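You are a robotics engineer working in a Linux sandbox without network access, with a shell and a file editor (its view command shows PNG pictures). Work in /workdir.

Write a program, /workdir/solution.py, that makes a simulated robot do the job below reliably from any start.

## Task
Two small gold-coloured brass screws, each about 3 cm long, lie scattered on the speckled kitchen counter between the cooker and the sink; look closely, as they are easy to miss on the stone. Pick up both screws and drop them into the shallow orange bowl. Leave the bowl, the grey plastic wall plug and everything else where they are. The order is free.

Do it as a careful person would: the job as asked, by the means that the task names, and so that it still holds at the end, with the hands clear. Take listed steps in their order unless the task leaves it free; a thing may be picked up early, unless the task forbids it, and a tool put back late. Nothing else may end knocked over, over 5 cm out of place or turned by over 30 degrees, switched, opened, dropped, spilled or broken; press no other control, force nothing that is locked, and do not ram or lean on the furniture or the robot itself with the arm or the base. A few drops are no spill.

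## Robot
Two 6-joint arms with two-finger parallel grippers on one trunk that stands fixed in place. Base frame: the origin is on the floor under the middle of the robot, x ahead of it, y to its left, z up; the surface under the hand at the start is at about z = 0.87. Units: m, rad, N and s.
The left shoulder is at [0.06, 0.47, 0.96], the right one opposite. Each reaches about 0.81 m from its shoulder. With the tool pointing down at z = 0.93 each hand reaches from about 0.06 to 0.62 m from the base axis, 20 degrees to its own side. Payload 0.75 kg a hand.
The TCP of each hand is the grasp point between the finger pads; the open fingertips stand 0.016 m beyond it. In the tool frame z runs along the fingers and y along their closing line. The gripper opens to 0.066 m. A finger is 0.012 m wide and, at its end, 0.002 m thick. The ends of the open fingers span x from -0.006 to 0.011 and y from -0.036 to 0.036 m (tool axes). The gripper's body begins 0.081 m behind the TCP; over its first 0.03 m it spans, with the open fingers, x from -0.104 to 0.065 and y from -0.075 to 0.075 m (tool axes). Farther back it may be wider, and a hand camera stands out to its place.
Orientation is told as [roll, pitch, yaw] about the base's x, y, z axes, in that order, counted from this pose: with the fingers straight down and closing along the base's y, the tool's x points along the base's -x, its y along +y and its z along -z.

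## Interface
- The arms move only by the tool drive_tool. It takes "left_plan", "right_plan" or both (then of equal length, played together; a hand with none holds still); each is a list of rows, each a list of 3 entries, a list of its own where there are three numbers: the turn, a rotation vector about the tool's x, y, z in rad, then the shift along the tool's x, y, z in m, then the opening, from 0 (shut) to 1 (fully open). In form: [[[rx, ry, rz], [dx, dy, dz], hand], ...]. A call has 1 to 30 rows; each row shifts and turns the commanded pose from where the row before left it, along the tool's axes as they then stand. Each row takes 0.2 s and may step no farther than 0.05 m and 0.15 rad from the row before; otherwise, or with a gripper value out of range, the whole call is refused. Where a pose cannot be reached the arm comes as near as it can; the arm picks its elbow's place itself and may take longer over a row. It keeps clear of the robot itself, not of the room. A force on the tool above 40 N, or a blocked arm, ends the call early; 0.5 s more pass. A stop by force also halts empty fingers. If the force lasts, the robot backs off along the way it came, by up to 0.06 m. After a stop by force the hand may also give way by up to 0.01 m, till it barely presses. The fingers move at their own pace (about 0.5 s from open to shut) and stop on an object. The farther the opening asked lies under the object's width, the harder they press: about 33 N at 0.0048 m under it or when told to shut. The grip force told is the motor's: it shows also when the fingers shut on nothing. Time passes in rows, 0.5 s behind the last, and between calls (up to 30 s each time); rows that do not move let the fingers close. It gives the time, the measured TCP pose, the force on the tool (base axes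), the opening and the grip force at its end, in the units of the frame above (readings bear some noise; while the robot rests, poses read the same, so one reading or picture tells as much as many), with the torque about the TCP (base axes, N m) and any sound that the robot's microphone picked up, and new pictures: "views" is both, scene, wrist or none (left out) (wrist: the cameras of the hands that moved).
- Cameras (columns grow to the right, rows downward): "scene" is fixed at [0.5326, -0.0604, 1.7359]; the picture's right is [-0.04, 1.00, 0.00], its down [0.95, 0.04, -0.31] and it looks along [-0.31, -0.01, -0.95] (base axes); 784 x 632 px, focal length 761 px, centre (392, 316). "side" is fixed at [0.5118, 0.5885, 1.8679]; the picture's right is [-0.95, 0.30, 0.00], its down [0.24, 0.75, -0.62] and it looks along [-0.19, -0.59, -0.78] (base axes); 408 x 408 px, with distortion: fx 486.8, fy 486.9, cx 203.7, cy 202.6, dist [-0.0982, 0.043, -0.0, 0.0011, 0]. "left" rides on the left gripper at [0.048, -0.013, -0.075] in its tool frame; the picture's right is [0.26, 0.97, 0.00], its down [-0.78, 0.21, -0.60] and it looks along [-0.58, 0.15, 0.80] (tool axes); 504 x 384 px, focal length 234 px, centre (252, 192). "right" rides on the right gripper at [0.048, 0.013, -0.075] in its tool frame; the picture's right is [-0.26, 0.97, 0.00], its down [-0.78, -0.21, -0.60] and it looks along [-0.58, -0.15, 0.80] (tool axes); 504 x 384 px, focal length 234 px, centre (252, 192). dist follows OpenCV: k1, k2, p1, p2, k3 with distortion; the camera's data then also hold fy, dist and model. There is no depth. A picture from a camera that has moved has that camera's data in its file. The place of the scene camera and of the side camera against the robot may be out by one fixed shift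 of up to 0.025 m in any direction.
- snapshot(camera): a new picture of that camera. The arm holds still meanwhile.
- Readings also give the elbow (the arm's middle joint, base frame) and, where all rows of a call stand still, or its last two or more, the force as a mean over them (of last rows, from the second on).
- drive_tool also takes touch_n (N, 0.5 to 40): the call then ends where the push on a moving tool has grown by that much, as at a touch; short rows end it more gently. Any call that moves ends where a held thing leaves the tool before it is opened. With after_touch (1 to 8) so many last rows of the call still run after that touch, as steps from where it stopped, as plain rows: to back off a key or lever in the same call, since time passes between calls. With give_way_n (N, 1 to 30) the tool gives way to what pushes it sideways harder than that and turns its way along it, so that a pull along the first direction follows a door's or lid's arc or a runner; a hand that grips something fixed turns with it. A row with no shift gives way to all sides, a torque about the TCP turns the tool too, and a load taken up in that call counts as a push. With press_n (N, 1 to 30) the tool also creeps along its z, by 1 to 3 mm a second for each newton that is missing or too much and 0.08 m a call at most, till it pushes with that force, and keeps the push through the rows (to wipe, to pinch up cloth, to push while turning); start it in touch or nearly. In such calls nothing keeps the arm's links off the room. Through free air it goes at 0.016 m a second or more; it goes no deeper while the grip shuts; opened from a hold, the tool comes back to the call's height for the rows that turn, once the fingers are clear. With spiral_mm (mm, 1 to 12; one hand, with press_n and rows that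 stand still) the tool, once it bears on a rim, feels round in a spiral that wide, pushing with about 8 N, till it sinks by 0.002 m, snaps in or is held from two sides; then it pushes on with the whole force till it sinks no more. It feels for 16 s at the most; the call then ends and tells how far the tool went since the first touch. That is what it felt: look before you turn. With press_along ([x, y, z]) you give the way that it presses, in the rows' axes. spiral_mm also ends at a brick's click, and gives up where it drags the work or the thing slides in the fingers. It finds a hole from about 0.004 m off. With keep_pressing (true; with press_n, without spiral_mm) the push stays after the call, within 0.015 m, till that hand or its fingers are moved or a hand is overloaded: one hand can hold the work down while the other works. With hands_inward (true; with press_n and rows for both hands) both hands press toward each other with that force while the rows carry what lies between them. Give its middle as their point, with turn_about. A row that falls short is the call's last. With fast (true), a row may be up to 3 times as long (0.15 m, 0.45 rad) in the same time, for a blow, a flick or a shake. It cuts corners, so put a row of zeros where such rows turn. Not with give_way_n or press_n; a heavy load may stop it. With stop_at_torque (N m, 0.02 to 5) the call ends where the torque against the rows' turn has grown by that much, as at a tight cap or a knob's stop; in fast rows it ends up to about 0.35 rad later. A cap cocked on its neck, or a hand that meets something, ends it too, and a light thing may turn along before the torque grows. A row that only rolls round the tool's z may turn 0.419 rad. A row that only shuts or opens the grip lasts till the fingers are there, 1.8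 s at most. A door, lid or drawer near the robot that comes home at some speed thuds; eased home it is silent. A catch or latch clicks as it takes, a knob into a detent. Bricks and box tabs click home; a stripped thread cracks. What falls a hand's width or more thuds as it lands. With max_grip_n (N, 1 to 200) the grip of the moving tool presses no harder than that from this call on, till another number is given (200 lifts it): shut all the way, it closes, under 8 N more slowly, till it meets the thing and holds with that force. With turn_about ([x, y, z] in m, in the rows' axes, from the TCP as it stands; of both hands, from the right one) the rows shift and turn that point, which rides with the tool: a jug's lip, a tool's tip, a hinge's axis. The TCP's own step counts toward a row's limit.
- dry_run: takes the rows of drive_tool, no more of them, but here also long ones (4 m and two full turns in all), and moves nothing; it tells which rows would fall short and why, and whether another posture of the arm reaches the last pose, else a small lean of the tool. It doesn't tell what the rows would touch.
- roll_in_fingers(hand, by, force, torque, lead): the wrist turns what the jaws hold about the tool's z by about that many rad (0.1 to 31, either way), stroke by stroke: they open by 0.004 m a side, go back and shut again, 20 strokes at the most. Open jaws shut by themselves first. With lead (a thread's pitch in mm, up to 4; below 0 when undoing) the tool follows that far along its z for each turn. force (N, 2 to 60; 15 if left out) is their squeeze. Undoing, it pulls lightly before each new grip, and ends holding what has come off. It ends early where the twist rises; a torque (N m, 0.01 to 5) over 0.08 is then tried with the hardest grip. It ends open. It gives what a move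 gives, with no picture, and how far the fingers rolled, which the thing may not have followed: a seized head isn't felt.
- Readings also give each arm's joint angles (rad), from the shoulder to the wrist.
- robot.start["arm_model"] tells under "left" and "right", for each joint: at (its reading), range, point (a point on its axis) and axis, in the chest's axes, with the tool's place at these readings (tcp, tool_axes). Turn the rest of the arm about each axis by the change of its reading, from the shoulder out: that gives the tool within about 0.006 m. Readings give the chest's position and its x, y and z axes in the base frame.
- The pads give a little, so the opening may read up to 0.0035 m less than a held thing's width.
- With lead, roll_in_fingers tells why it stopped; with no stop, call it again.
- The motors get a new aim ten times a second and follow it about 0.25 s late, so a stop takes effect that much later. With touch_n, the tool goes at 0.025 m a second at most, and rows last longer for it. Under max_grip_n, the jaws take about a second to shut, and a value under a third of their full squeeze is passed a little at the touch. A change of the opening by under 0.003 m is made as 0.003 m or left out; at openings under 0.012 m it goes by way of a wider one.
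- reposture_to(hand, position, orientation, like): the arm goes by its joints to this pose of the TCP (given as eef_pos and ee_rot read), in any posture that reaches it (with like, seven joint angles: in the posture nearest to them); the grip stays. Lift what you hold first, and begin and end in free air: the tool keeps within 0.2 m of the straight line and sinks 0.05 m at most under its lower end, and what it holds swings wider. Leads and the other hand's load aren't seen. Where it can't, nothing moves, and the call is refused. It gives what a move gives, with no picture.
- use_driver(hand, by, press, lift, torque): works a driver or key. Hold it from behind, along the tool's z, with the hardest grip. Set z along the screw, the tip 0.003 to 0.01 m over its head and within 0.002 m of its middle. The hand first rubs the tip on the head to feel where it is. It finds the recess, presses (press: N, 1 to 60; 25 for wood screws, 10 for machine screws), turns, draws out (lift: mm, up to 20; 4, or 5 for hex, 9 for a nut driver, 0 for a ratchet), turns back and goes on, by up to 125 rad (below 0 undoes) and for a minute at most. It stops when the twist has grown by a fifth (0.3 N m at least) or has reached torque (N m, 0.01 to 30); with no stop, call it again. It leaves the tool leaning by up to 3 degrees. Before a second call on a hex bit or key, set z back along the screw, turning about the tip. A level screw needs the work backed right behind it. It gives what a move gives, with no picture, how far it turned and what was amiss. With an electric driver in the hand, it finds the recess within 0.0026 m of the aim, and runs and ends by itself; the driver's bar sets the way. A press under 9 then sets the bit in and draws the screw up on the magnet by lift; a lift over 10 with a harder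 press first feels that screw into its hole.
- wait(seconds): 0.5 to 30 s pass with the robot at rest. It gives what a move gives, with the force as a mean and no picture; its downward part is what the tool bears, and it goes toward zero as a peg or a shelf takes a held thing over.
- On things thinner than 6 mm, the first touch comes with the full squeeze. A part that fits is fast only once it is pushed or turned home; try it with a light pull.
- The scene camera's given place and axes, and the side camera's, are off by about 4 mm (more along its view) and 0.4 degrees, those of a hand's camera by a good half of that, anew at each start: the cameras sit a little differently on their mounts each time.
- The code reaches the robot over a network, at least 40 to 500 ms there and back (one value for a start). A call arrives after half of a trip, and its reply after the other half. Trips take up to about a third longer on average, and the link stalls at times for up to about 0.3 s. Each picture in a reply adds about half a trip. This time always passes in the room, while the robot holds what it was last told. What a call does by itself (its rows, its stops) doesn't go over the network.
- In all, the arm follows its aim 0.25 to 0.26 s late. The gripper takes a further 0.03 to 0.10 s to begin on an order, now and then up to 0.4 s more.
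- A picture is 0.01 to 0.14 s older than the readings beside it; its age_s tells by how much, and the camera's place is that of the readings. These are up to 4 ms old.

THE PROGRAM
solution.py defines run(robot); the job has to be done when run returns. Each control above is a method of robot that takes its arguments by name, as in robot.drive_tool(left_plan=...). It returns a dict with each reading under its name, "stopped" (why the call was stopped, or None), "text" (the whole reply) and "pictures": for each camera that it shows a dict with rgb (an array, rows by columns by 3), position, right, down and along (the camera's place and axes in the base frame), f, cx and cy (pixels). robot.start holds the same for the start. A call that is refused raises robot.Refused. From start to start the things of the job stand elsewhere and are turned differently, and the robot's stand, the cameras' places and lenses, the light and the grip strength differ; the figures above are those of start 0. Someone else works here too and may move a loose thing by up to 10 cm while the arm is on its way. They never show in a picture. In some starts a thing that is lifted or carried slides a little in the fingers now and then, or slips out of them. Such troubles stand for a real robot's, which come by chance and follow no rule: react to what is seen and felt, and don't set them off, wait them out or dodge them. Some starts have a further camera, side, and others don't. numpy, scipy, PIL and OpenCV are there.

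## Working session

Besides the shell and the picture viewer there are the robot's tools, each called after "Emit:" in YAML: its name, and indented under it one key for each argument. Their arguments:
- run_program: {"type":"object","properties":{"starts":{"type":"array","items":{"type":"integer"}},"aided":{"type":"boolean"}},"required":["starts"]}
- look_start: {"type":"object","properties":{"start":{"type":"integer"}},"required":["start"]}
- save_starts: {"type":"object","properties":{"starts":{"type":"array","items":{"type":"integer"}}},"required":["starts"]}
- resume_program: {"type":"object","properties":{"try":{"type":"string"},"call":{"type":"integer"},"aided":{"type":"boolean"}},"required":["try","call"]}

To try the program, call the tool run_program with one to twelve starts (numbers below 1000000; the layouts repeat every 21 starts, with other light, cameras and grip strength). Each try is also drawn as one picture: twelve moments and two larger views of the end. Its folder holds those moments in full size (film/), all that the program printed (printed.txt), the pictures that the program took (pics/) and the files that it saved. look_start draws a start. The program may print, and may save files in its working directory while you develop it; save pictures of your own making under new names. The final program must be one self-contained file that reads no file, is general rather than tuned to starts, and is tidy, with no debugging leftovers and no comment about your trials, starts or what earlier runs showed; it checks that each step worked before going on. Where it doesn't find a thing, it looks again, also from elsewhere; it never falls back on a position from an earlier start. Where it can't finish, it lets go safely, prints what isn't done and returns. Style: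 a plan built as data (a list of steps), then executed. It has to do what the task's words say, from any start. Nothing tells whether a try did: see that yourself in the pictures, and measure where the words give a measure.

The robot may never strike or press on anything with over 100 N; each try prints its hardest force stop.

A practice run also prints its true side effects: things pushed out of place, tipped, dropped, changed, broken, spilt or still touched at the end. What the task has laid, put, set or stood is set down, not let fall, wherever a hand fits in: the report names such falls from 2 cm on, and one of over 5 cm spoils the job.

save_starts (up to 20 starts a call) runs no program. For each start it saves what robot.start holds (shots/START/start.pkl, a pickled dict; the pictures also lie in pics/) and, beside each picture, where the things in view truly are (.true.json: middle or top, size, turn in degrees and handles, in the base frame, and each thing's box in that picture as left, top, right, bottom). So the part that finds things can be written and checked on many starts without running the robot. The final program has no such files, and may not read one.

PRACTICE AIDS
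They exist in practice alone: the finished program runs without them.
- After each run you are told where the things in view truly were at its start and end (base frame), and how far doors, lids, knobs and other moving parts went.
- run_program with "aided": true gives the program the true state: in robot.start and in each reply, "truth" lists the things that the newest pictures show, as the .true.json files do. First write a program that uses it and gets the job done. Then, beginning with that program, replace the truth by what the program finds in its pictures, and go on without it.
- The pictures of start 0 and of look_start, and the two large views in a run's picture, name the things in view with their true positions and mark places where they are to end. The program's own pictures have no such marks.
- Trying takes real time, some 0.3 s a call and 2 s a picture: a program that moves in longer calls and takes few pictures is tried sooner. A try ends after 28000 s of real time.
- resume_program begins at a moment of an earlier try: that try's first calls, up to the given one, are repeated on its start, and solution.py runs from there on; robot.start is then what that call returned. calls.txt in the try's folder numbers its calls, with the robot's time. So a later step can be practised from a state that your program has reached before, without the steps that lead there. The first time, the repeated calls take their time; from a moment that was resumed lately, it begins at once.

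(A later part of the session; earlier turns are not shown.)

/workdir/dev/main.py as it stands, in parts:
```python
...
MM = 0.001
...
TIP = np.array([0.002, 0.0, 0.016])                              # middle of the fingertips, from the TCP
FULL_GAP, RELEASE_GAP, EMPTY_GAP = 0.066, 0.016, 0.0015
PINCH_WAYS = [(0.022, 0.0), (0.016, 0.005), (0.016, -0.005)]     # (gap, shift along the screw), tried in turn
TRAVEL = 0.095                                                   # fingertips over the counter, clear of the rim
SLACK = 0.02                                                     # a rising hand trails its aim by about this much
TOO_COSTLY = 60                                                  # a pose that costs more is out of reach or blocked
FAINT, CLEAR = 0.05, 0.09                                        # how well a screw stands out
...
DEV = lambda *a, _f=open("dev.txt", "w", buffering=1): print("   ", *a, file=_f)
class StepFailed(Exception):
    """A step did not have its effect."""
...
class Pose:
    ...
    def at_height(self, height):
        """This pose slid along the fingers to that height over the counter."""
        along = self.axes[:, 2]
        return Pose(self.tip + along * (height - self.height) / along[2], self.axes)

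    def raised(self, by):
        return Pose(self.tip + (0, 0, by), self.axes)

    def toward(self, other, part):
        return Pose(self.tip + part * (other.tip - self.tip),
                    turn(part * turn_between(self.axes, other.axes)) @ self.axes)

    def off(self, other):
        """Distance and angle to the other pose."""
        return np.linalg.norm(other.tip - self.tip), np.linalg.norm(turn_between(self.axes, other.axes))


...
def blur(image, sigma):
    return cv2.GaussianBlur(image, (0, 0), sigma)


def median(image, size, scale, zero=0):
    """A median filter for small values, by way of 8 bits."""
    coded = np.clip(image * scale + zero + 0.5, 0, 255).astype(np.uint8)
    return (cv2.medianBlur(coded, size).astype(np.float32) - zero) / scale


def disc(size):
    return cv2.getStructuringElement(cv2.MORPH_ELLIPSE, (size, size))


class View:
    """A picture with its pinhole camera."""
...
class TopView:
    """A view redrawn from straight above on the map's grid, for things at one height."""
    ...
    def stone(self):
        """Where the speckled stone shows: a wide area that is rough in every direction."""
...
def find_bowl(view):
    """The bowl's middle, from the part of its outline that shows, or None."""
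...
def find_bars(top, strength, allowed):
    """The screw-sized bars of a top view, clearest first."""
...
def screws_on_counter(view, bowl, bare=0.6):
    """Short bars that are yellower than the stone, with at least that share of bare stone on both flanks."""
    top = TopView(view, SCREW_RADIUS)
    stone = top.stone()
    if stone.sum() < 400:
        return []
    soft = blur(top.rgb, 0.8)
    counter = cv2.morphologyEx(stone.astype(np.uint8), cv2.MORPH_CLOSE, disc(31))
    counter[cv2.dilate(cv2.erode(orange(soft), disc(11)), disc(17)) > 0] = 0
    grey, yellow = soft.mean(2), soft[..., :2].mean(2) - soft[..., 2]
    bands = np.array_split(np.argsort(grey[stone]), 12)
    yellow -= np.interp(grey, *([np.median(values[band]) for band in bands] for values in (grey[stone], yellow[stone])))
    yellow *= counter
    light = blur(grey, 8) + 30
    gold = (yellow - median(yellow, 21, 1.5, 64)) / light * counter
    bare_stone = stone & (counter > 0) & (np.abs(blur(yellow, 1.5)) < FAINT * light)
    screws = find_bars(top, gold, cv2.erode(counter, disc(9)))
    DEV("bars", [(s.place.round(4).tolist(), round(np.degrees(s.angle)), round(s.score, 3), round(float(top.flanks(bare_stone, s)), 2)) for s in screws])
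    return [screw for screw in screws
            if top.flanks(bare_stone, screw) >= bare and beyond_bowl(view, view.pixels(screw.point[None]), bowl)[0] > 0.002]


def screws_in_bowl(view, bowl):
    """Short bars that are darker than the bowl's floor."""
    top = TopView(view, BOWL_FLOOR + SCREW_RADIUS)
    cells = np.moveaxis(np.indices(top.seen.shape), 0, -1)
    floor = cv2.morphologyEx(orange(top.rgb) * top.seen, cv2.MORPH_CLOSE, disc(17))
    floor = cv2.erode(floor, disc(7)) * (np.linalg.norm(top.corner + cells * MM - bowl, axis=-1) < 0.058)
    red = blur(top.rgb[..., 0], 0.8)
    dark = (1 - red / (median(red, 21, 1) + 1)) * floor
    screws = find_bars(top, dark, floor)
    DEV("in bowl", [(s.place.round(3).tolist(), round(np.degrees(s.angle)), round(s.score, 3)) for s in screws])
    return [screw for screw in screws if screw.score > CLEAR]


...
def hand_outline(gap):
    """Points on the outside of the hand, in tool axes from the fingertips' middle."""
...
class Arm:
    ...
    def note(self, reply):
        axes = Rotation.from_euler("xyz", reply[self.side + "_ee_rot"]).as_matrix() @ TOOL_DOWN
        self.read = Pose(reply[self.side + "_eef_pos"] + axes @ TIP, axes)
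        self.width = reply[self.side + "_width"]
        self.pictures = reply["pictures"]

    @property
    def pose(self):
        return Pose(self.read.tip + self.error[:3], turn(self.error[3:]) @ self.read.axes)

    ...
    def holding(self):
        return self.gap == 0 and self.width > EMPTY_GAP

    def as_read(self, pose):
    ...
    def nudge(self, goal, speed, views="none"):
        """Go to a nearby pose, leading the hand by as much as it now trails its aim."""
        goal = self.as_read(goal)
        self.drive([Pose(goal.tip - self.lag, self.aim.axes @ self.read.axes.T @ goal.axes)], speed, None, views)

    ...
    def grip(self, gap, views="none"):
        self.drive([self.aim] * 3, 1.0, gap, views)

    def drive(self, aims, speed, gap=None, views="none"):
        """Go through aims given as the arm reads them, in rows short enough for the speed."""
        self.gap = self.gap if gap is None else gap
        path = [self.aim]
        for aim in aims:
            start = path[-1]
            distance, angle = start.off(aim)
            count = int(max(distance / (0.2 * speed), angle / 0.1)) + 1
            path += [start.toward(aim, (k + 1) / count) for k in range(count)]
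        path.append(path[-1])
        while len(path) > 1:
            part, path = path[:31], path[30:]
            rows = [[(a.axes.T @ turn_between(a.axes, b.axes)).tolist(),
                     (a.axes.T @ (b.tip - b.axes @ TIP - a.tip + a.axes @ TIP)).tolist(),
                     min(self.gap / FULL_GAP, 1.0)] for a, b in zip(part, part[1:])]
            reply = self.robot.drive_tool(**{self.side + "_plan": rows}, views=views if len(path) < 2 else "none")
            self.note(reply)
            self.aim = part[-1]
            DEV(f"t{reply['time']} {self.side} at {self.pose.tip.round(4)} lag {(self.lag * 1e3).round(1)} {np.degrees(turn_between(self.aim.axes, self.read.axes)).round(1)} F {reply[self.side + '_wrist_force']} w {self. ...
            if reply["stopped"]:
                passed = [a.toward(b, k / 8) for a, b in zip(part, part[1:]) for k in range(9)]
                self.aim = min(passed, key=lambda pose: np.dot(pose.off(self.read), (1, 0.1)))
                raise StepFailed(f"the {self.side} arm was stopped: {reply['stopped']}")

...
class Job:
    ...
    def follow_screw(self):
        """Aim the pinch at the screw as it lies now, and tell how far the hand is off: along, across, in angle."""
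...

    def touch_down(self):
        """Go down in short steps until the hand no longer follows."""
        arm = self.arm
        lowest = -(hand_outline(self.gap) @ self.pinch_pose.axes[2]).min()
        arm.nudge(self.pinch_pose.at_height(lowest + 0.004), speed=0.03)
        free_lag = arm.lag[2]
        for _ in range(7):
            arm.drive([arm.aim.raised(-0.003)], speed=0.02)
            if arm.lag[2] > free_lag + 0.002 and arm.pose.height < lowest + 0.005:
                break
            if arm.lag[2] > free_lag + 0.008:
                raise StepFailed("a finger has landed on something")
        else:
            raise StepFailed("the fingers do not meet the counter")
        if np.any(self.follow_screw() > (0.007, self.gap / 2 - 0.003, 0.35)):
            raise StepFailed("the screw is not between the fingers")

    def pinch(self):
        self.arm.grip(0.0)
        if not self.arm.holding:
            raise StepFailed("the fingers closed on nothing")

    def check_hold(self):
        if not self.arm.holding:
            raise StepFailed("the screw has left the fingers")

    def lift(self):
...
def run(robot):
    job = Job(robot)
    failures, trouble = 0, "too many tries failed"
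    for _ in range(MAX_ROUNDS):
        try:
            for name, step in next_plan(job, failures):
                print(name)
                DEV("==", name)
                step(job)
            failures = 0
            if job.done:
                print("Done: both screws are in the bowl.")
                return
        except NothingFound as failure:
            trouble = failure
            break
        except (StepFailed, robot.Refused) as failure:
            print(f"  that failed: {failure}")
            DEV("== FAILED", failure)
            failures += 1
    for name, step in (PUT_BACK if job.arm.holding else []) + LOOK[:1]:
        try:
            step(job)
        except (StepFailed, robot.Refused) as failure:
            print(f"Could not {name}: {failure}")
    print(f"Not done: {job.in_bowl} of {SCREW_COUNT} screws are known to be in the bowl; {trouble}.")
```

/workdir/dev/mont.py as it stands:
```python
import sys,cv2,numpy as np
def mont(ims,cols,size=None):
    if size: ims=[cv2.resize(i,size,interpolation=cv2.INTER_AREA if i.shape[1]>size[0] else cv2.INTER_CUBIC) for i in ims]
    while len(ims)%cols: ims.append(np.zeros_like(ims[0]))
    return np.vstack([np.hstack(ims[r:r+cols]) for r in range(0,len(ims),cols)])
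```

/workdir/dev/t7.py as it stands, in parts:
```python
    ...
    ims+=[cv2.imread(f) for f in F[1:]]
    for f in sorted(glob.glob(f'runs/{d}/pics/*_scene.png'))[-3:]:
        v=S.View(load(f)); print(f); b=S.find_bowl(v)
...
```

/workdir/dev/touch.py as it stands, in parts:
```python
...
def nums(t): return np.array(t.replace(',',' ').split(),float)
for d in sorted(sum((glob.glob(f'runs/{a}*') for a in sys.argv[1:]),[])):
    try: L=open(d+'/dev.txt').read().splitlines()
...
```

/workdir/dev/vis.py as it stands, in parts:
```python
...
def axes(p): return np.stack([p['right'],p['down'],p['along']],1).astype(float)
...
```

```bash
cd /workdir && for s in 006_start1 006_start2 006_start5 007_start7 007_start12 007_start13 007_start16 007_start19; do echo $s; grep "in bowl" runs/$s/dev.txt | tail -4; done; cat runs/007_start7/calls.txt | cut -c1-150 | sed -n 22,45p; python - <<'EOF'
import sys,glob; sys.path.insert(0,'/workdir/dev')
from mont import *
ims=[]
for d in ('006_start1','006_start2','006_start5','007_start7','007_start12','007_start13'):
    F=sorted(glob.glob(f'/workdir/runs/{d}/pics/*_left.png')+glob.glob(f'/workdir/runs/{d}/pics/*_right.png'))
    ims.append(cv2.imread(F[-1])); print(F[-1])
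cv2.imwrite('/workdir/dev/m0.png',mont(ims,3))
EOF
```

```text
006_start1
    in bowl [([0.495, 0.191], -27, 0.243)]
    in bowl [([0.495, 0.192], -28, 0.291)]
    in bowl [([0.494, 0.192], -28, 0.244), ([0.511, 0.213], -36, 0.157), ([0.507, 0.146], 11, 0.111)]
    in bowl [([0.495, 0.192], -28, 0.295), ([0.512, 0.212], -35, 0.225)]
006_start2
    in bowl [([0.477, 0.034], -46, 0.172), ([0.455, 0.062], 60, 0.059)]
    in bowl [([0.478, 0.033], -45, 0.215)]
    in bowl [([0.477, 0.034], -44, 0.179), ([0.496, 0.051], -44, 0.131)]
    in bowl [([0.478, 0.033], -45, 0.214), ([0.496, 0.053], -44, 0.126)]
006_start5
    in bowl [([0.559, 0.056], -42, 0.199), ([0.521, 0.057], -79, 0.053)]
    in bowl [([0.557, 0.055], -44, 0.162)]
    in bowl [([0.572, 0.086], -37, 0.164), ([0.559, 0.055], -42, 0.13), ([0.539, 0.097], 60, 0.057)]
    in bowl [([0.557, 0.055], -44, 0.156), ([0.573, 0.085], -37, 0.152)]
007_start7
    in bowl [([0.534, 0.222], -28, 0.156), ([0.52, 0.261], 22, 0.058), ([0.497, 0.233], 77, 0.054)]
    in bowl [([0.532, 0.223], -29, 0.161), ([0.498, 0.215], -78, 0.052)]
    in bowl [([0.532, 0.224], -30, 0.173), ([0.522, 0.262], 18, 0.069), ([0.545, 0.243], -37, 0.052)]
    in bowl [([0.532, 0.223], -29, 0.157), ([0.544, 0.242], -32, 0.107)]
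007_start12
    in bowl [([0.586, 0.066], -46, 0.141), ([0.547, 0.072], 60, 0.055)]
    in bowl [([0.586, 0.066], -46, 0.174)]
    in bowl [([0.561, 0.044], -39, 0.178), ([0.587, 0.065], -49, 0.168), ([0.549, 0.076], 55, 0.059)]
    in bowl [([0.587, 0.065], -45, 0.171), ([0.562, 0.044], -42, 0.157)]
007_start13
    in bowl [([0.561, 0.056], -47, 0.238)]
    in bowl [([0.562, 0.056], -47, 0.24)]
    in bowl [([0.561, 0.057], -46, 0.166), ([0.582, 0.071], -52, 0.127), ([0.543, 0.092], 54, 0.066)]
    in bowl [([0.584, 0.069], -50, 0.271), ([0.561, 0.056], -47, 0.239)]
007_start16
    in bowl [([0.506, -0.072], 46, 0.307), ([0.496, -0.008], -2, 0.076)]
    in bowl [([0.507, -0.072], 42, 0.258)]
    in bowl [([0.507, -0.072], 44, 0.301), ([0.49, -0.058], 43, 0.254), ([0.468, -0.04], 52, 0.059)]
    in bowl [([0.507, -0.072], 42, 0.249), ([0.49, -0.058], 44, 0.22)]
007_start19
    in bowl [([0.559, 0.106], -38, 0.213)]
    in bowl [([0.558, 0.108], -38, 0.209), ([0.586, 0.164], -25, 0.051)]
    in bowl [([0.559, 0.107], -37, 0.19), ([0.57, 0.125], -32, 0.182)]
    in bowl [([0.572, 0.125], -34, 0.218), ([0.558, 0.108], -38, 0.213)]
22 40.4 s drive_tool
23 42.5 s drive_tool
24 44.5 s drive_tool
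25 46.5 s drive_tool
26 47.5 s drive_tool
27 48.5 s drive_tool
28 49.5 s drive_tool
29 50.5 s drive_tool
30 50.5 s snapshot
31 50.9 s snapshot
32 51.9 s drive_tool
33 52.0 s snapshot
34 52.3 s snapshot
35 56.7 s drive_tool
36 59.0 s drive_tool
37 60.6 s drive_tool
38 62.8 s drive_tool
39 65.0 s drive_tool
40 66.6 s drive_tool
41 70.0 s drive_tool
42 70.1 s snapshot
/workdir/runs/006_start1/pics/036_left.png
/workdir/runs/006_start2/pics/045_left.png
/workdir/runs/006_start5/pics/044_left.png
/workdir/runs/007_start7/pics/042_left.png
/workdir/runs/007_start12/pics/038_left.png
/workdir/runs/007_start13/pics/059_left.png
```

View /workdir/dev/m0.png

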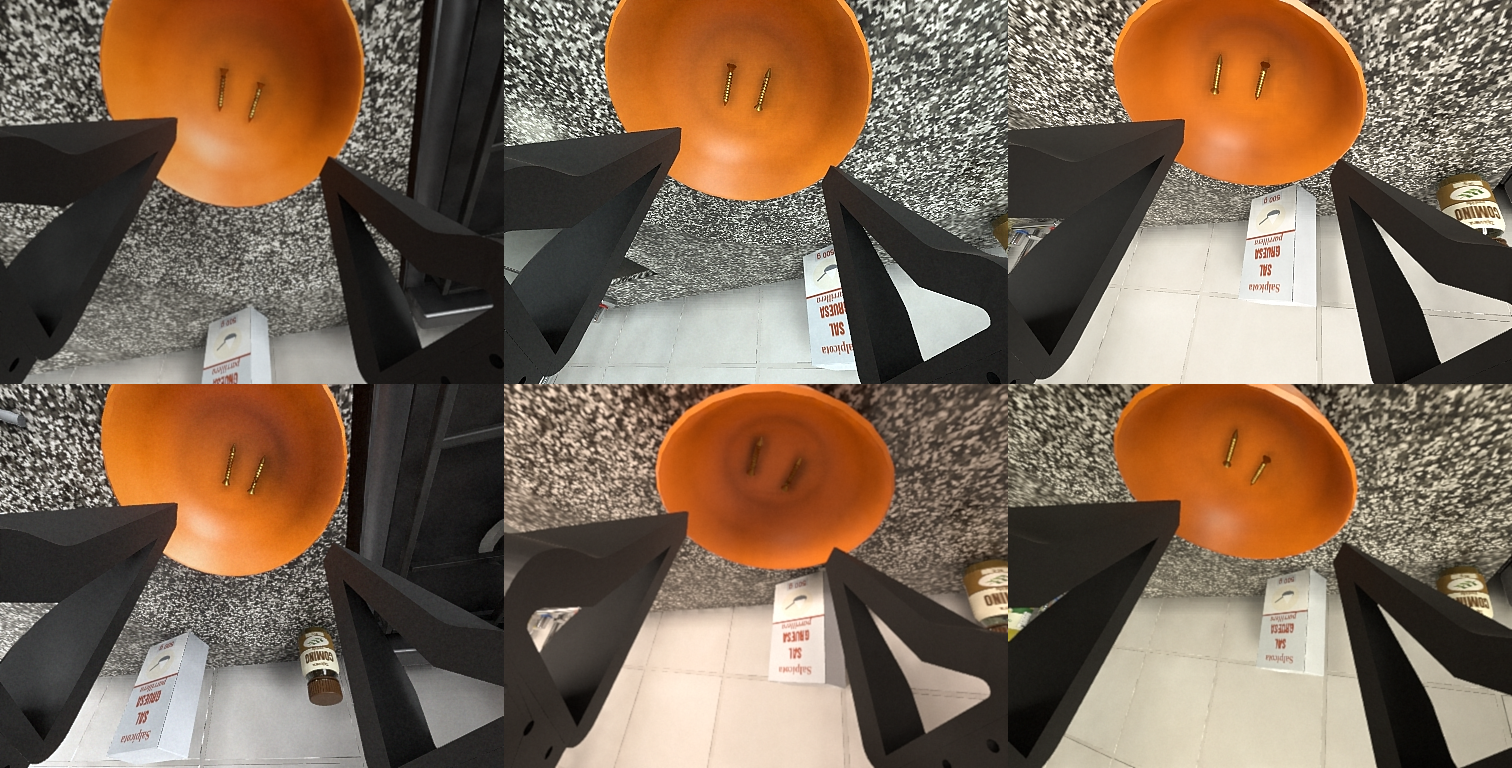

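```bash
cd /workdir && python - <<'EOF'
p='dev/main.py'; s=open(p).read()
def rep(a,b):
    global s
    assert s.count(a)==1,(a,s.count(a)); s=s.replace(a,b)
rep('''    """Short bars that are darker than the bowl's floor."""''','''    """Short bars that are darker or yellower than the bowl's floor."""''')
rep('''    floor = cv2.erode(floor, disc(7)) * (np.linalg.norm(top.corner + cells * MM - bowl, axis=-1) < 0.058)
    red = blur(top.rgb[..., 0], 0.8)
    dark = (1 - red / (median(red, 21, 1) + 1)) * floor
    screws = find_bars(top, dark, floor)
''','''    floor = cv2.erode(floor, disc(7))
    red, green, _ = np.moveaxis(blur(top.rgb, 0.8) + 1, -1, 0)
    brass = 1 - red / (median(red, 21, 1) + 1) + 1.5 * (green / red - median(green / red, 21, 200))
    screws = [screw for screw in find_bars(top, brass * floor, floor * (np.linalg.norm(top.corner + cells * MM - bowl, axis=-1) < 0.05))
              if np.linalg.norm(screw.place - bowl) < 0.042]
''')
open(p,'w').write(s)
EOF
cat > dev/t11.py <<'EOF'
import sys,glob,json,io,contextlib; sys.path.insert(0,'dev')
from mont import *; import main as S
def load(f):
    p=json.load(open(f.replace('.png','.json'))); p['rgb']=cv2.imread(f)[...,::-1]; return p
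S.DEV=lambda *a: a[0]=='in bowl' and print([(x[2]) for x in a[1]],end=' ')
for d in sorted(sum((glob.glob(f'runs/{a}*') for a in sys.argv[1:]),[])):
    W=sorted(glob.glob(f'{d}/pics/*_left.png')+glob.glob(f'{d}/pics/*_right.png')); C=sorted(glob.glob(f'{d}/pics/*_scene.png'))
    print(d[5:].ljust(12),end=' ')
    for f in (C[0],C[len(C)//2+1],W[-1],C[-1]):
        v=S.View(load(f)); b=S.find_bowl(v)
        if b is not None: S.screws_in_bowl(v,b)
    print()
EOF
python dev/t11.py 005 006 007
```

```text
005_start0   [] [0.169] [0.105] [0.123] 
005_start17  [] [0.209] [0.398, 0.368] [0.243, 0.207] 
005_start9   [] [0.168, 0.055] [0.188, 0.176] [0.197, 0.184] 
006_start1   [] [0.212] [0.26, 0.249] [0.203, 0.147] 
006_start2   [] [0.201] [0.346, 0.328] [0.301, 0.202] 
006_start3   [] [0.217] [0.374, 0.302, 0.061] [0.225, 0.171] 
006_start4   [] [0.127] [0.283, 0.249] [0.133, 0.128] 
006_start5   [] [0.271] [0.382, 0.368] [0.271, 0.236] 
006_start6   [] [0.138] [0.279, 0.261, 0.052] [0.103, 0.101] 
007_start10  [] [0.197] [0.314, 0.268] [0.202, 0.175] 
007_start11  [] [0.266] [0.336, 0.322] [0.259, 0.228] 
007_start12  [] [0.132] [0.212, 0.181, 0.061] [0.132, 0.122] 
007_start13  [] [0.222] [0.356, 0.307, 0.057] [0.198, 0.185] 
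007_start14  [] [0.158] [0.293, 0.062] [0.215, 0.141] 
007_start15  [] [] [0.267, 0.256, 0.059] [0.202, 0.153] 
007_start16  [] [0.179] [0.278, 0.23, 0.059] [0.198, 0.188] 
007_start18  [] [0.199] [0.363, 0.331] [0.211, 0.198] 
007_start19  [] [0.232] [0.434, 0.345] [0.239, 0.17] 
007_start20  [] [0.197] [0.178, 0.175] [0.254, 0.248] 
007_start7   [] [0.198] [0.312, 0.27, 0.061] [0.17, 0.12] 
007_start8   [] [0.163] [0.256, 0.248] [0.17, 0.166] 
```

```bash
cd /workdir && grep "in bowl" runs/007_start14/dev.txt; tail -12 runs/007_start14/dev.txt | cut -c1-150; python - <<'EOF'
import sys,glob; sys.path.insert(0,'/workdir/dev')
from mont import *
F=sorted(glob.glob(f'/workdir/runs/007_start14/pics/*_right.png'))
cv2.imwrite('/workdir/dev/m0.png',mont([cv2.imread(f) for f in (F[4],F[5],F[6],F[-3],F[-2],F[-1])],3)); print(F)
EOF
```

```text
    in bowl []
    in bowl [([0.471, -0.037], 19, 0.243)]
    in bowl [([0.49, -0.064], 47, 0.365), ([0.469, -0.039], 14, 0.16)]
    in bowl [([0.489, -0.063], 46, 0.322), ([0.471, -0.038], 18, 0.238)]
    t71.0 right at [ 0.4788 -0.0757  0.9628] lag [ -0.1   2.2 -22.2] [-1.4  1.8  0.1] F [4.0, 3.7, -6.5] w 0.0159 None []
    t72.9 right at [ 0.4794 -0.0761  0.9656] lag [  0.5   1.8 -19.4] [-1.3  1.5  0.1] F [16.3, 12.9, 0.2] w 0.0661 None []
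    reg 220/220 [-17.5   5.2  -6.4] [-4.6 -4.8  1.2]
    bowl [ 0.4862 -0.0565] sectors 31 out 0.00
    in bowl [([0.49, -0.064], 47, 0.365), ([0.469, -0.039], 14, 0.16)]
    == move the hands out of the view
    t75.1 right at [ 0.4804 -0.0755  0.9898] lag [0.  0.3 4.8] [ 0.  -0.2  0.1] F [-11.1, -9.8, -2.9] w 0.0661 None []
    t78.6 right at [ 0.3018 -0.4679  1.1266] lag [ 1.8  2.1 -3.4] [ 1.1  1.  -0.1] F [2.0, 1.4, -7.0] w 0.0661 None []
    == look over the counter
    bowl [ 0.4863 -0.0569] sectors 35 out 0.00
    in bowl [([0.489, -0.063], 46, 0.322), ([0.471, -0.038], 18, 0.238)]
    bars [([0.5483, -0.1284], 35, 0.112, 0.0), ([0.7427, 0.1755], -23, 0.079, 0.0), ([0.744, 0.2091], 22, 0.063, 0.0), ([0.2371, -0.1318], -20, 0.053,
['/workdir/runs/007_start14/pics/000_right.png', '/workdir/runs/007_start14/pics/004_right.png', '/workdir/runs/007_start14/pics/005_right.png', '/workdir/runs/007_start14/pics/006_right.png', '/workdir/runs/007_start14/pics/012_right.png', '/workdir/runs/007_start14/pics/015_right.png', '/workdir/runs/007_start14/pics/016_right.png', '/workdir/runs/007_start14/pics/022_right.png', '/workdir/runs/007_start14/pics/023_right.png', '/workdir/runs/007_start14/pics/024_right.png', '/workdir/runs/007_start14/pics/028_right.png', '/workdir/runs/007_start14/pics/031_right.png', '/workdir/runs/007_start14/pics/032_right.png', '/workdir/runs/007_start14/pics/034_right.png', '/workdir/runs/007_start14/pics/037_right.png']
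```

View /workdir/dev/m0.png

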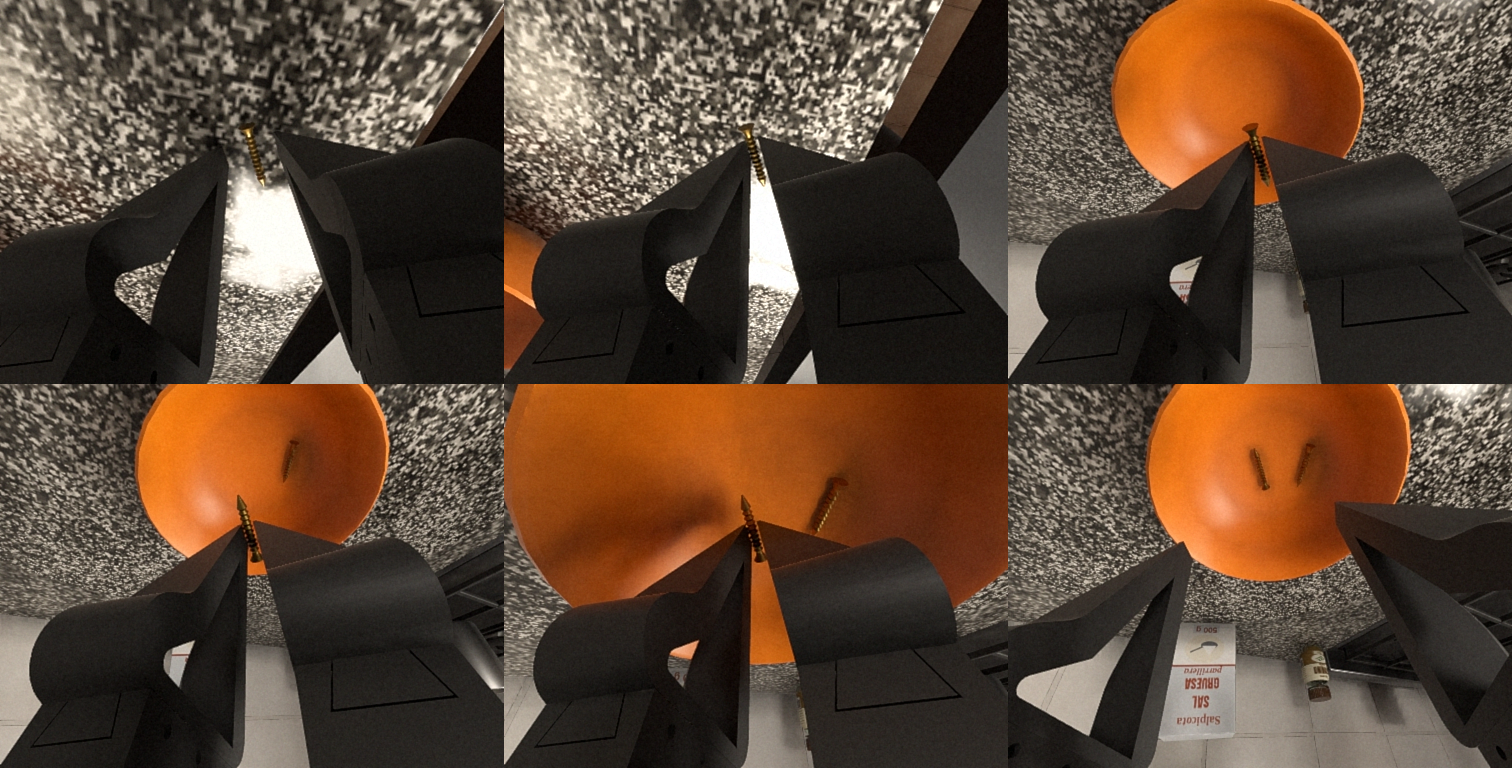

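```bash
cd /workdir && python - <<'EOF'
p='dev/main.py'; s=open(p).read()
def rep(a,b):
    global s
    assert s.count(a)==1,(a,s.count(a)); s=s.replace(a,b)
rep('''    cells = np.moveaxis(np.indices(top.seen.shape), 0, -1)
''','''    middle = np.linalg.norm(top.corner + np.moveaxis(np.indices(top.seen.shape), 0, -1) * MM - bowl, axis=-1) < 0.05
''')
rep('''    brass = 1 - red / (median(red, 21, 1) + 1) + 1.5 * (green / red - median(green / red, 21, 200))
    screws = [screw for screw in find_bars(top, brass * floor, floor * (np.linalg.norm(top.corner + cells * MM - bowl, axis=-1) < 0.05))
              if np.linalg.norm(screw.place - bowl) < 0.042]
''','''    darker = 1 - red / (median(red, 21, 1) + 1)
    yellower = np.maximum(green / red - median(green / red, 21, 200), 0)
    screws = find_bars(top, (darker + yellower) * floor, floor * middle)
''')
rep('''    return [screw for screw in screws if screw.score > CLEAR]
''','''    return [screw for screw in screws if screw.score > CLEAR and np.linalg.norm(screw.place - bowl) < 0.042]
''')
rep('''    counter = cv2.morphologyEx(stone.astype(np.uint8), cv2.MORPH_CLOSE, disc(31))
''','''    stone_or_glare = stone | (soft.min(2) > 230)
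    counter = cv2.morphologyEx(stone_or_glare.astype(np.uint8), cv2.MORPH_CLOSE, disc(31))
''')
rep("bare_stone = stone & (counter > 0)","bare_stone = stone_or_glare & (counter > 0)")
# readings
rep('''        self.width = reply[self.side + "_width"]
''','''        self.width = reply[self.side + "_width"]
        self.upward_force = reply[self.side + "_wrist_force"][2]
''')
rep('''        return self.gap == 0 and self.width > EMPTY_GAP
''','''        return self.gap == 0 and HELD_WIDTHS[0] < self.width < HELD_WIDTHS[1]
''')
rep("FULL_GAP, RELEASE_GAP, EMPTY_GAP = 0.066, 0.016, 0.0015\n","FULL_GAP, RELEASE_GAP = 0.066, 0.016\nHELD_WIDTHS = (0.0015, 0.012)                                    # the opening with a screw between the fingers\n")
rep('''                passed = [a.toward(b, k / 8) for a, b in zip(part, part[1:]) for k in range(9)]
                self.aim = min(passed, key=lambda pose: np.dot(pose.off(self.read), (1, 0.1)))
''','''                self.aim = self.read
''')
a=s.index('    def touch_down(self):'); b=s.index('    def check_hold(self):')
s=s[:a]+'''    def touch_down(self):
        """Go down in short steps until the hand no longer follows, then ease the push."""
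        arm, step = self.arm, 0.003
        lowest = -(hand_outline(self.gap) @ self.pinch_pose.axes[2]).min()
        arm.nudge(self.pinch_pose.at_height(lowest + 0.004), speed=0.03)
        sinks = [step]
        for _ in range(14):
            before = arm.pose.height
            arm.drive([arm.aim.raised(-step)], speed=0.02)
            sinks.append(before - arm.pose.height)
            if sum(sinks[-2:]) < 0.0008 or sinks[-1] < 0.0006 and arm.upward_force > TOUCH_FORCE:
                break
        else:
            raise StepFailed("the fingers do not meet the counter")
        arm.drive([arm.aim.raised(max(2 * step - sum(sinks[-2:]) - 0.001, 0))], speed=0.04, views="both")
        if np.any(self.follow_screw() > (0.007, self.gap / 2 - 0.003, 0.35)):
            raise StepFailed("the screw is not between the fingers")
        if arm.pose.height > lowest + 0.0065:
            raise StepFailed("a finger has landed on something")

    def pinch(self):
        self.arm.grip(0.0)
        if not self.arm.holding:
            raise StepFailed("the fingers closed on nothing")

'''+s[b:]
rep("TOO_COSTLY = 60 ","TOUCH_FORCE = 10                                                 # more than the joints' friction on the way down\nTOO_COSTLY = 60 ")
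open(p,'w').write(s)
EOF
python dev/t11.py 005 006 007; python dev/t9.py
```

```text
005_start0   [] [0.246] [0.131, 0.072] [0.211] 
005_start17  [] [0.261] [0.309, 0.283] [0.289, 0.251] 
005_start9   [] [0.142, 0.055, 0.054] [0.29, 0.268] [0.229, 0.167] 
006_start1   [] [0.27] [0.288, 0.232, 0.194] [0.293, 0.22] 
006_start2   [] [0.225] [0.302, 0.266] [0.238, 0.236] 
006_start3   [] [0.285] [0.272, 0.271, 0.06] [0.275, 0.244] 
006_start4   [] [0.212] [0.303, 0.293] [0.202, 0.174] 
006_start5   [] [0.215] [0.34, 0.295, 0.058] [0.243, 0.212] 
006_start6   [] [0.167] [0.237, 0.189, 0.052] [0.199, 0.18] 
007_start10  [] [0.264] [0.324, 0.26] [0.271, 0.188] 
007_start11  [] [0.23] [0.285, 0.265] [0.229, 0.22] 
007_start12  [] [0.173] [0.2, 0.18, 0.059] [0.166, 0.156] 
007_start13  [] [0.252] [0.282, 0.26, 0.064] [0.264, 0.249] 
007_start14  [] [0.246] [0.352, 0.147, 0.067] [0.318, 0.231] 
007_start15  [] [0.058] [0.253, 0.225] [0.235, 0.187] 
007_start16  [] [0.25] [0.303, 0.265, 0.061] [0.248, 0.234] 
007_start18  [] [0.209] [0.275, 0.275] [0.232, 0.185] 
007_start19  [] [0.229] [0.352, 0.334] [0.245, 0.226] 
007_start20  [] [0.184] [0.163, 0.159] [0.255, 0.22] 
007_start7   [] [0.212] [0.265, 0.183, 0.063] [0.184, 0.139] 
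007_start8   [0.193] [0.339, 0.183] [0.33, 0.265] [0.348, 0.324] 
[(0.069, 28), (0.084, 27), (0.1, 4), (0.119, 1), (0.119, 6), (0.122, 1), (0.125, 25), (0.14, 18)]
[]
```

```bash
cd /workdir && python - <<'EOF'
import sys,glob,json; sys.path.insert(0,'dev')
from mont import *; import main as S
def load(f):
    p=json.load(open(f.replace('.png','.json'))); p['rgb']=cv2.imread(f)[...,::-1]; return p
S.DEV=lambda *a: a[0]=='in bowl' and print(a[1],end=' ')
ims=[]
d='runs/007_start8'; C=sorted(glob.glob(f'{d}/pics/*_scene.png'))
for f in (C[0],C[len(C)//2+1],C[-1],'runs/006_start1/pics/036_left.png'):
    v=S.View(load(f)); b=S.find_bowl(v); r=S.screws_in_bowl(v,b); print(b.round(3),len(r))
    top=S.TopView(v,0.008); a,c=((b-top.corner)/S.MM).astype(int)
    ims.append(np.pad(top.rgb[...,::-1],((90,90),(90,90),(0,0)))[a:a+180,c:c+180].astype(np.uint8))
cv2.imwrite('dev/m0.png',mont(ims,4,(380,380)))
EOF
```

```text
[([0.406, 0.001], 69, 0.193)] [ 0.454 -0.043] 0
[([0.46, -0.055], 52, 0.339), ([0.424, -0.086], -65, 0.183)] [ 0.454 -0.042] 1
[([0.46, -0.055], 52, 0.348), ([0.443, -0.037], 46, 0.324)] [ 0.454 -0.043] 2
[([0.488, 0.201], -28, 0.288), ([0.505, 0.222], -37, 0.232), ([0.501, 0.156], -22, 0.194)] [0.493 0.211] 2
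```

View /workdir/dev/m0.png

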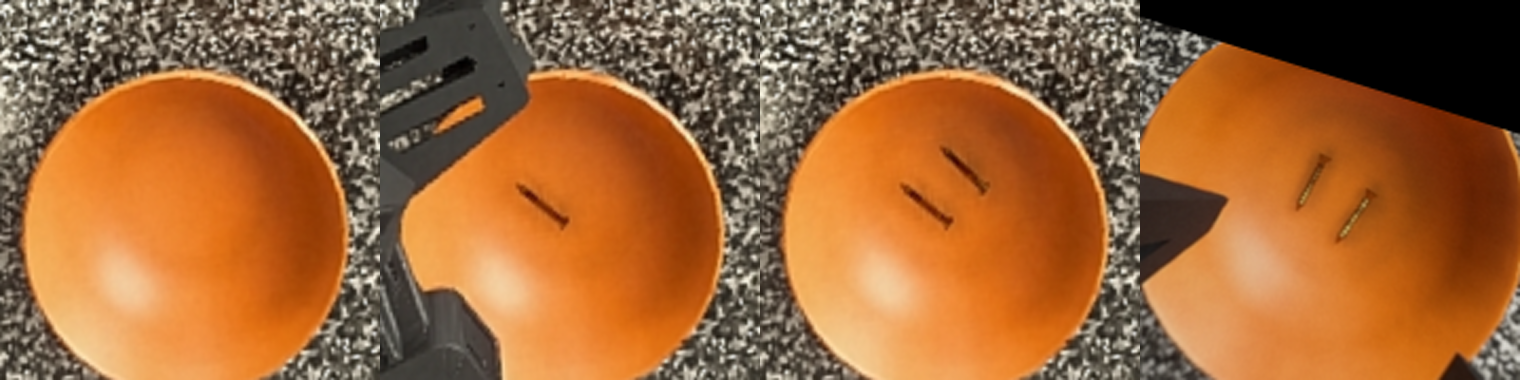

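```bash
cd /workdir && python - <<'EOF'
p='dev/main.py'; s=open(p).read()
def rep(a,b):
    global s
    assert s.count(a)==1,(a,s.count(a)); s=s.replace(a,b)
rep('''                self.aim = self.read
''','''                self.aim, self.gap = self.read, 0.0 if self.holding else self.width
''')
rep('''                print(name)
                DEV("==", name)
''','''                DEV("==", name)
''')
open(p,'w').write(s)
EOF
cp dev/main.py solution.py; python -c "import solution"
```

```text
(no output)
```

Emit:
run_program:
  starts: [7,10,13,15,20,12]

```text
start 7: the program ran to its end; ended at 74 s after 39 calls; force stops 0; side effects: none; picture: runs/008_start7/film.png
truly, at the start (base frame, m): wood screw middle [0.304, 0.297, 0.873], turned -136.0 degrees; bowl middle [0.531, 0.244, 0.896], turned -42.0 degrees; wood screw middle [0.314, 0.163, 0.873], turned -67.0 degrees; wall plug middle [0.46, 0.087, 0.873], turned -30.0 degrees
truly, at the end (base frame, m): wood screw middle [0.522, 0.234, 0.878], turned -119.0 degrees; bowl middle [0.531, 0.244, 0.896], turned -42.0 degrees; wood screw middle [0.534, 0.255, 0.878], turned -118.0 degrees; milk jug middle [0.633, 0.501, 0.94], turned -110.0 degrees; back right burner knob middle [0.264, 0.52, 0.735], turned to 0.0 degrees (shut 0.0, open 160.0); front right burner knob middle [0.264, 0.42, 0.735], turned to 0.0 degrees (shut 0.0, open 160.0); back left burner knob middle [0.264, 0.62, 0.735], turned to 0.0 degrees (shut 0.0, open 160.0)
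truly, parts that move: back right burner knob turns from 0 (shut) to 160 (open) degrees: 0 at the start, 0 to 0 on the way, 0 at the end; front right burner knob turns from 0 (shut) to 160 (open) degrees: 0 at the start, 0 to 0 on the way, 0 at the end; back left burner knob turns from 0 (shut) to 160 (open) degrees: 0 at the start, 0 to 0 on the way, 0 at the end
Done: both screws are in the bowl.

start 10: the program ran to its end; ended at 92 s after 39 calls; force stops 0; side effects: none; picture: runs/008_start10/film.png
truly, at the start (base frame, m): wood screw middle [0.306, -0.133, 0.873], turned -100.0 degrees; bowl middle [0.482, -0.007, 0.896], turned -114.0 degrees; wood screw middle [0.313, -0.219, 0.873], turned -125.0 degrees; wall plug middle [0.46, -0.253, 0.873], turned -30.0 degrees; milk jug middle [0.633, 0.401, 0.94], turned -110.0 degrees; back left burner knob middle [0.264, 0.52, 0.735], turned to 0.0 degrees (shut 0.0, open 160.0); back right burner knob middle [0.264, 0.42, 0.735], turned to 0.0 degrees (shut 0.0, open 160.0)
truly, at the end (base frame, m): wood screw middle [0.466, 0.003, 0.878], turned 130.0 degrees; bowl middle [0.482, -0.007, 0.896], turned -114.0 degrees; wood screw middle [0.488, -0.015, 0.878], turned -42.0 degrees; wall plug middle [0.46, -0.253, 0.873], turned -30.0 degrees; milk jug middle [0.633, 0.401, 0.94], turned -110.0 degrees; back left burner knob middle [0.264, 0.52, 0.735], turned to 0.0 degrees (shut 0.0, open 160.0); back right burner knob middle [0.264, 0.42, 0.735], turned to 0.0 degrees (shut 0.0, open 160.0); front left burner knob middle [0.264, 0.62, 0.735], turned to 0.0 degrees (shut 0.0, open 160.0); front right burner knob middle [0.264, 0.32, 0.735], turned to 0.0 degrees (shut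 0.0, open 160.0)
truly, parts that move: back left burner knob turns from 0 (shut) to 160 (open) degrees: 0 at the start, 0 to 0 on the way, 0 at the end; back right burner knob turns from 0 (shut) to 160 (open) degrees: 0 at the start, 0 to 0 on the way, 0 at the end; front left burner knob turns from 0 (shut) to 160 (open) degrees: 0 at the start, 0 to 0 on the way, 0 at the end; front right burner knob turns from 0 (shut) to 160 (open) degrees: 0 at the start, 0 to 0 on the way, 0 at the end; pot cupboard door turns from 0 (shut) to 95 (open) degrees: 0 at the start, 0 to 0 on the way, 0 at the end
Done: both screws are in the bowl.

start 13: the program ran to its end; ended at 91 s after 45 calls; force stops 0; side effects: none; picture: runs/008_start13/film.png
truly, at the start (base frame, m): wood screw middle [0.475, 0.063, 0.873], turned -117.0 degrees; bowl middle [0.59, 0.073, 0.896], turned -174.0 degrees; wood screw middle [0.457, 0.023, 0.873], turned 131.0 degrees; wall plug middle [0.629, -0.16, 0.873], turned -30.0 degrees
truly, at the end (base frame, m): wood screw middle [0.577, 0.064, 0.878], turned -130.0 degrees; bowl middle [0.59, 0.073, 0.896], turned -174.0 degrees; wood screw middle [0.606, 0.072, 0.878], turned 78.0 degrees; back right burner knob middle [0.314, 0.47, 0.735], turned to 0.0 degrees (shut 0.0, open 160.0); back left burner knob middle [0.314, 0.57, 0.735], turned to 0.0 degrees (shut 0.0, open 160.0); front right burner knob middle [0.314, 0.37, 0.735], turned to 0.0 degrees (shut 0.0, open 160.0); milk jug middle [0.683, 0.451, 0.94], turned -110.0 degrees
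truly, parts that move: back right burner knob turns from 0 (shut) to 160 (open) degrees: 0 at the start, 0 to 0 on the way, 0 at the end; back left burner knob turns from 0 (shut) to 160 (open) degrees: 0 at the start, 0 to 0 on the way, 0 at the end; front right burner knob turns from 0 (shut) to 160 (open) degrees: 0 at the start, 0 to 0 on the way, 0 at the end; front left burner knob turns from 0 (shut) to 160 (open) degrees: 0 at the start, 0 to 0 on the way, 0 at the end; pot cupboard door turns from 0 (shut) to 95 (open) degrees: 0 at the start, 0 to 0 on the way, 0 at the end
Done: both screws are in the bowl.

start 15: the program ran to its end; ended at 89 s after 47 calls; force stops 0; side effects: none; picture: runs/008_start15/film.png
truly, at the start (base frame, m): wood screw middle [0.301, 0.164, 0.873], turned 85.0 degrees; bowl middle [0.556, 0.123, 0.896], turned -107.0 degrees; wood screw middle [0.29, 0.021, 0.873], turned 87.0 degrees; wall plug middle [0.46, -0.142, 0.873], turned -30.0 degrees; milk jug middle [0.633, 0.401, 0.94], turned -110.0 degrees; front right burner knob middle [0.264, 0.32, 0.735], turned to 0.0 degrees (shut 0.0, open 160.0); back right burner knob middle [0.264, 0.42, 0.735], turned to 0.0 degrees (shut 0.0, open 160.0)
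truly, at the end (base frame, m): wood screw middle [0.563, 0.132, 0.878], turned 55.0 degrees; bowl middle [0.556, 0.123, 0.896], turned -107.0 degrees; wood screw middle [0.545, 0.111, 0.878], turned -124.0 degrees; milk jug middle [0.633, 0.401, 0.94], turned -110.0 degrees; front right burner knob middle [0.264, 0.32, 0.735], turned to 0.0 degrees (shut 0.0, open 160.0)
truly, parts that move: front right burner knob turns from 0 (shut) to 160 (open) degrees: 0 at the start, 0 to 0 on the way, 0 at the end; back right burner knob turns from 0 (shut) to 160 (open) degrees: 0 at the start, 0 to 0 on the way, 0 at the end; back left burner knob turns from 0 (shut) to 160 (open) degrees: 0 at the start, 0 to 0 on the way, 0 at the end; front left burner knob turns from 0 (shut) to 160 (open) degrees: 0 at the start, 0 to 0 on the way, 0 at the end; pot cupboard door turns from 0 (shut) to 95 (open) degrees: 0 at the start, 0 to 0 on the way, 0 at the end
Done: both screws are in the bowl.

start 20: the program ran to its end; ended at 91 s after 43 calls; force stops 0; side effects: none; picture: runs/008_start20/film.png
truly, at the start (base frame, m): wood screw middle [0.324, 0.249, 0.873], turned -17.0 degrees; bowl middle [0.494, 0.128, 0.896], turned -144.0 degrees; wood screw middle [0.334, 0.065, 0.873], turned -29.0 degrees; front right burner knob middle [0.264, 0.37, 0.735], turned to 0.0 degrees (shut 0.0, open 160.0); wall plug middle [0.46, -0.015, 0.873], turned -30.0 degrees; milk jug middle [0.633, 0.451, 0.94], turned -110.0 degrees; back right burner knob middle [0.264, 0.47, 0.735], turned to 0.0 degrees (shut 0.0, open 160.0)
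truly, at the end (base frame, m): wood screw middle [0.496, 0.133, 0.878], turned -129.0 degrees; bowl middle [0.494, 0.128, 0.896], turned -144.0 degrees; wood screw middle [0.484, 0.117, 0.878], turned 50.0 degrees; milk jug middle [0.633, 0.451, 0.94], turned -110.0 degrees; back right burner knob middle [0.264, 0.47, 0.735], turned to 0.0 degrees (shut 0.0, open 160.0); back left burner knob middle [0.264, 0.57, 0.735], turned to 0.0 degrees (shut 0.0, open 160.0); front right burner knob middle [0.264, 0.37, 0.735], turned to 0.0 degrees (shut 0.0, open 160.0)
truly, parts that move: front right burner knob turns from 0 (shut) to 160 (open) degrees: 0 at the start, 0 to 0 on the way, 0 at the end; back right burner knob turns from 0 (shut) to 160 (open) degrees: 0 at the start, 0 to 0 on the way, 0 at the end; back left burner knob turns from 0 (shut) to 160 (open) degrees: 0 at the start, 0 to 0 on the way, 0 at the end; pot cupboard door turns from 0 (shut) to 95 (open) degrees: 0 at the start, 0 to 0 on the way, 0 at the end
Done: both screws are in the bowl.

start 12: the program ran to its end; ended at 81 s after 39 calls; force stops 0; side effects: none; picture: runs/008_start12/film.png
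truly, at the start (base frame, m): wood screw middle [0.444, 0.08, 0.873], turned -60.0 degrees; bowl middle [0.566, 0.069, 0.896], turned 109.0 degrees; wood screw middle [0.431, -0.001, 0.873], turned -128.0 degrees; wall plug middle [0.584, -0.16, 0.873], turned -30.0 degrees; front right burner knob middle [0.264, 0.37, 0.735], turned to 0.0 degrees (shut 0.0, open 160.0)
truly, at the end (base frame, m): wood screw middle [0.56, 0.063, 0.878], turned -125.0 degrees; bowl middle [0.566, 0.069, 0.896], turned 109.0 degrees; wood screw middle [0.564, 0.071, 0.878], turned 53.0 degrees; milk jug middle [0.633, 0.451, 0.94], turned -110.0 degrees
truly, parts that move: front right burner knob turns from 0 (shut) to 160 (open) degrees: 0 at the start, 0 to 0 on the way, 0 at the end; back right burner knob turns from 0 (shut) to 160 (open) degrees: 0 at the start, 0 to 0 on the way, 0 at the end; back left burner knob turns from 0 (shut) to 160 (open) degrees: 0 at the start, 0 to 0 on the way, 0 at the end; pot cupboard door turns from 0 (shut) to 95 (open) degrees: 0 at the start, 0 to 0 on the way, 0 at the end
Done: both screws are in the bowl.
```

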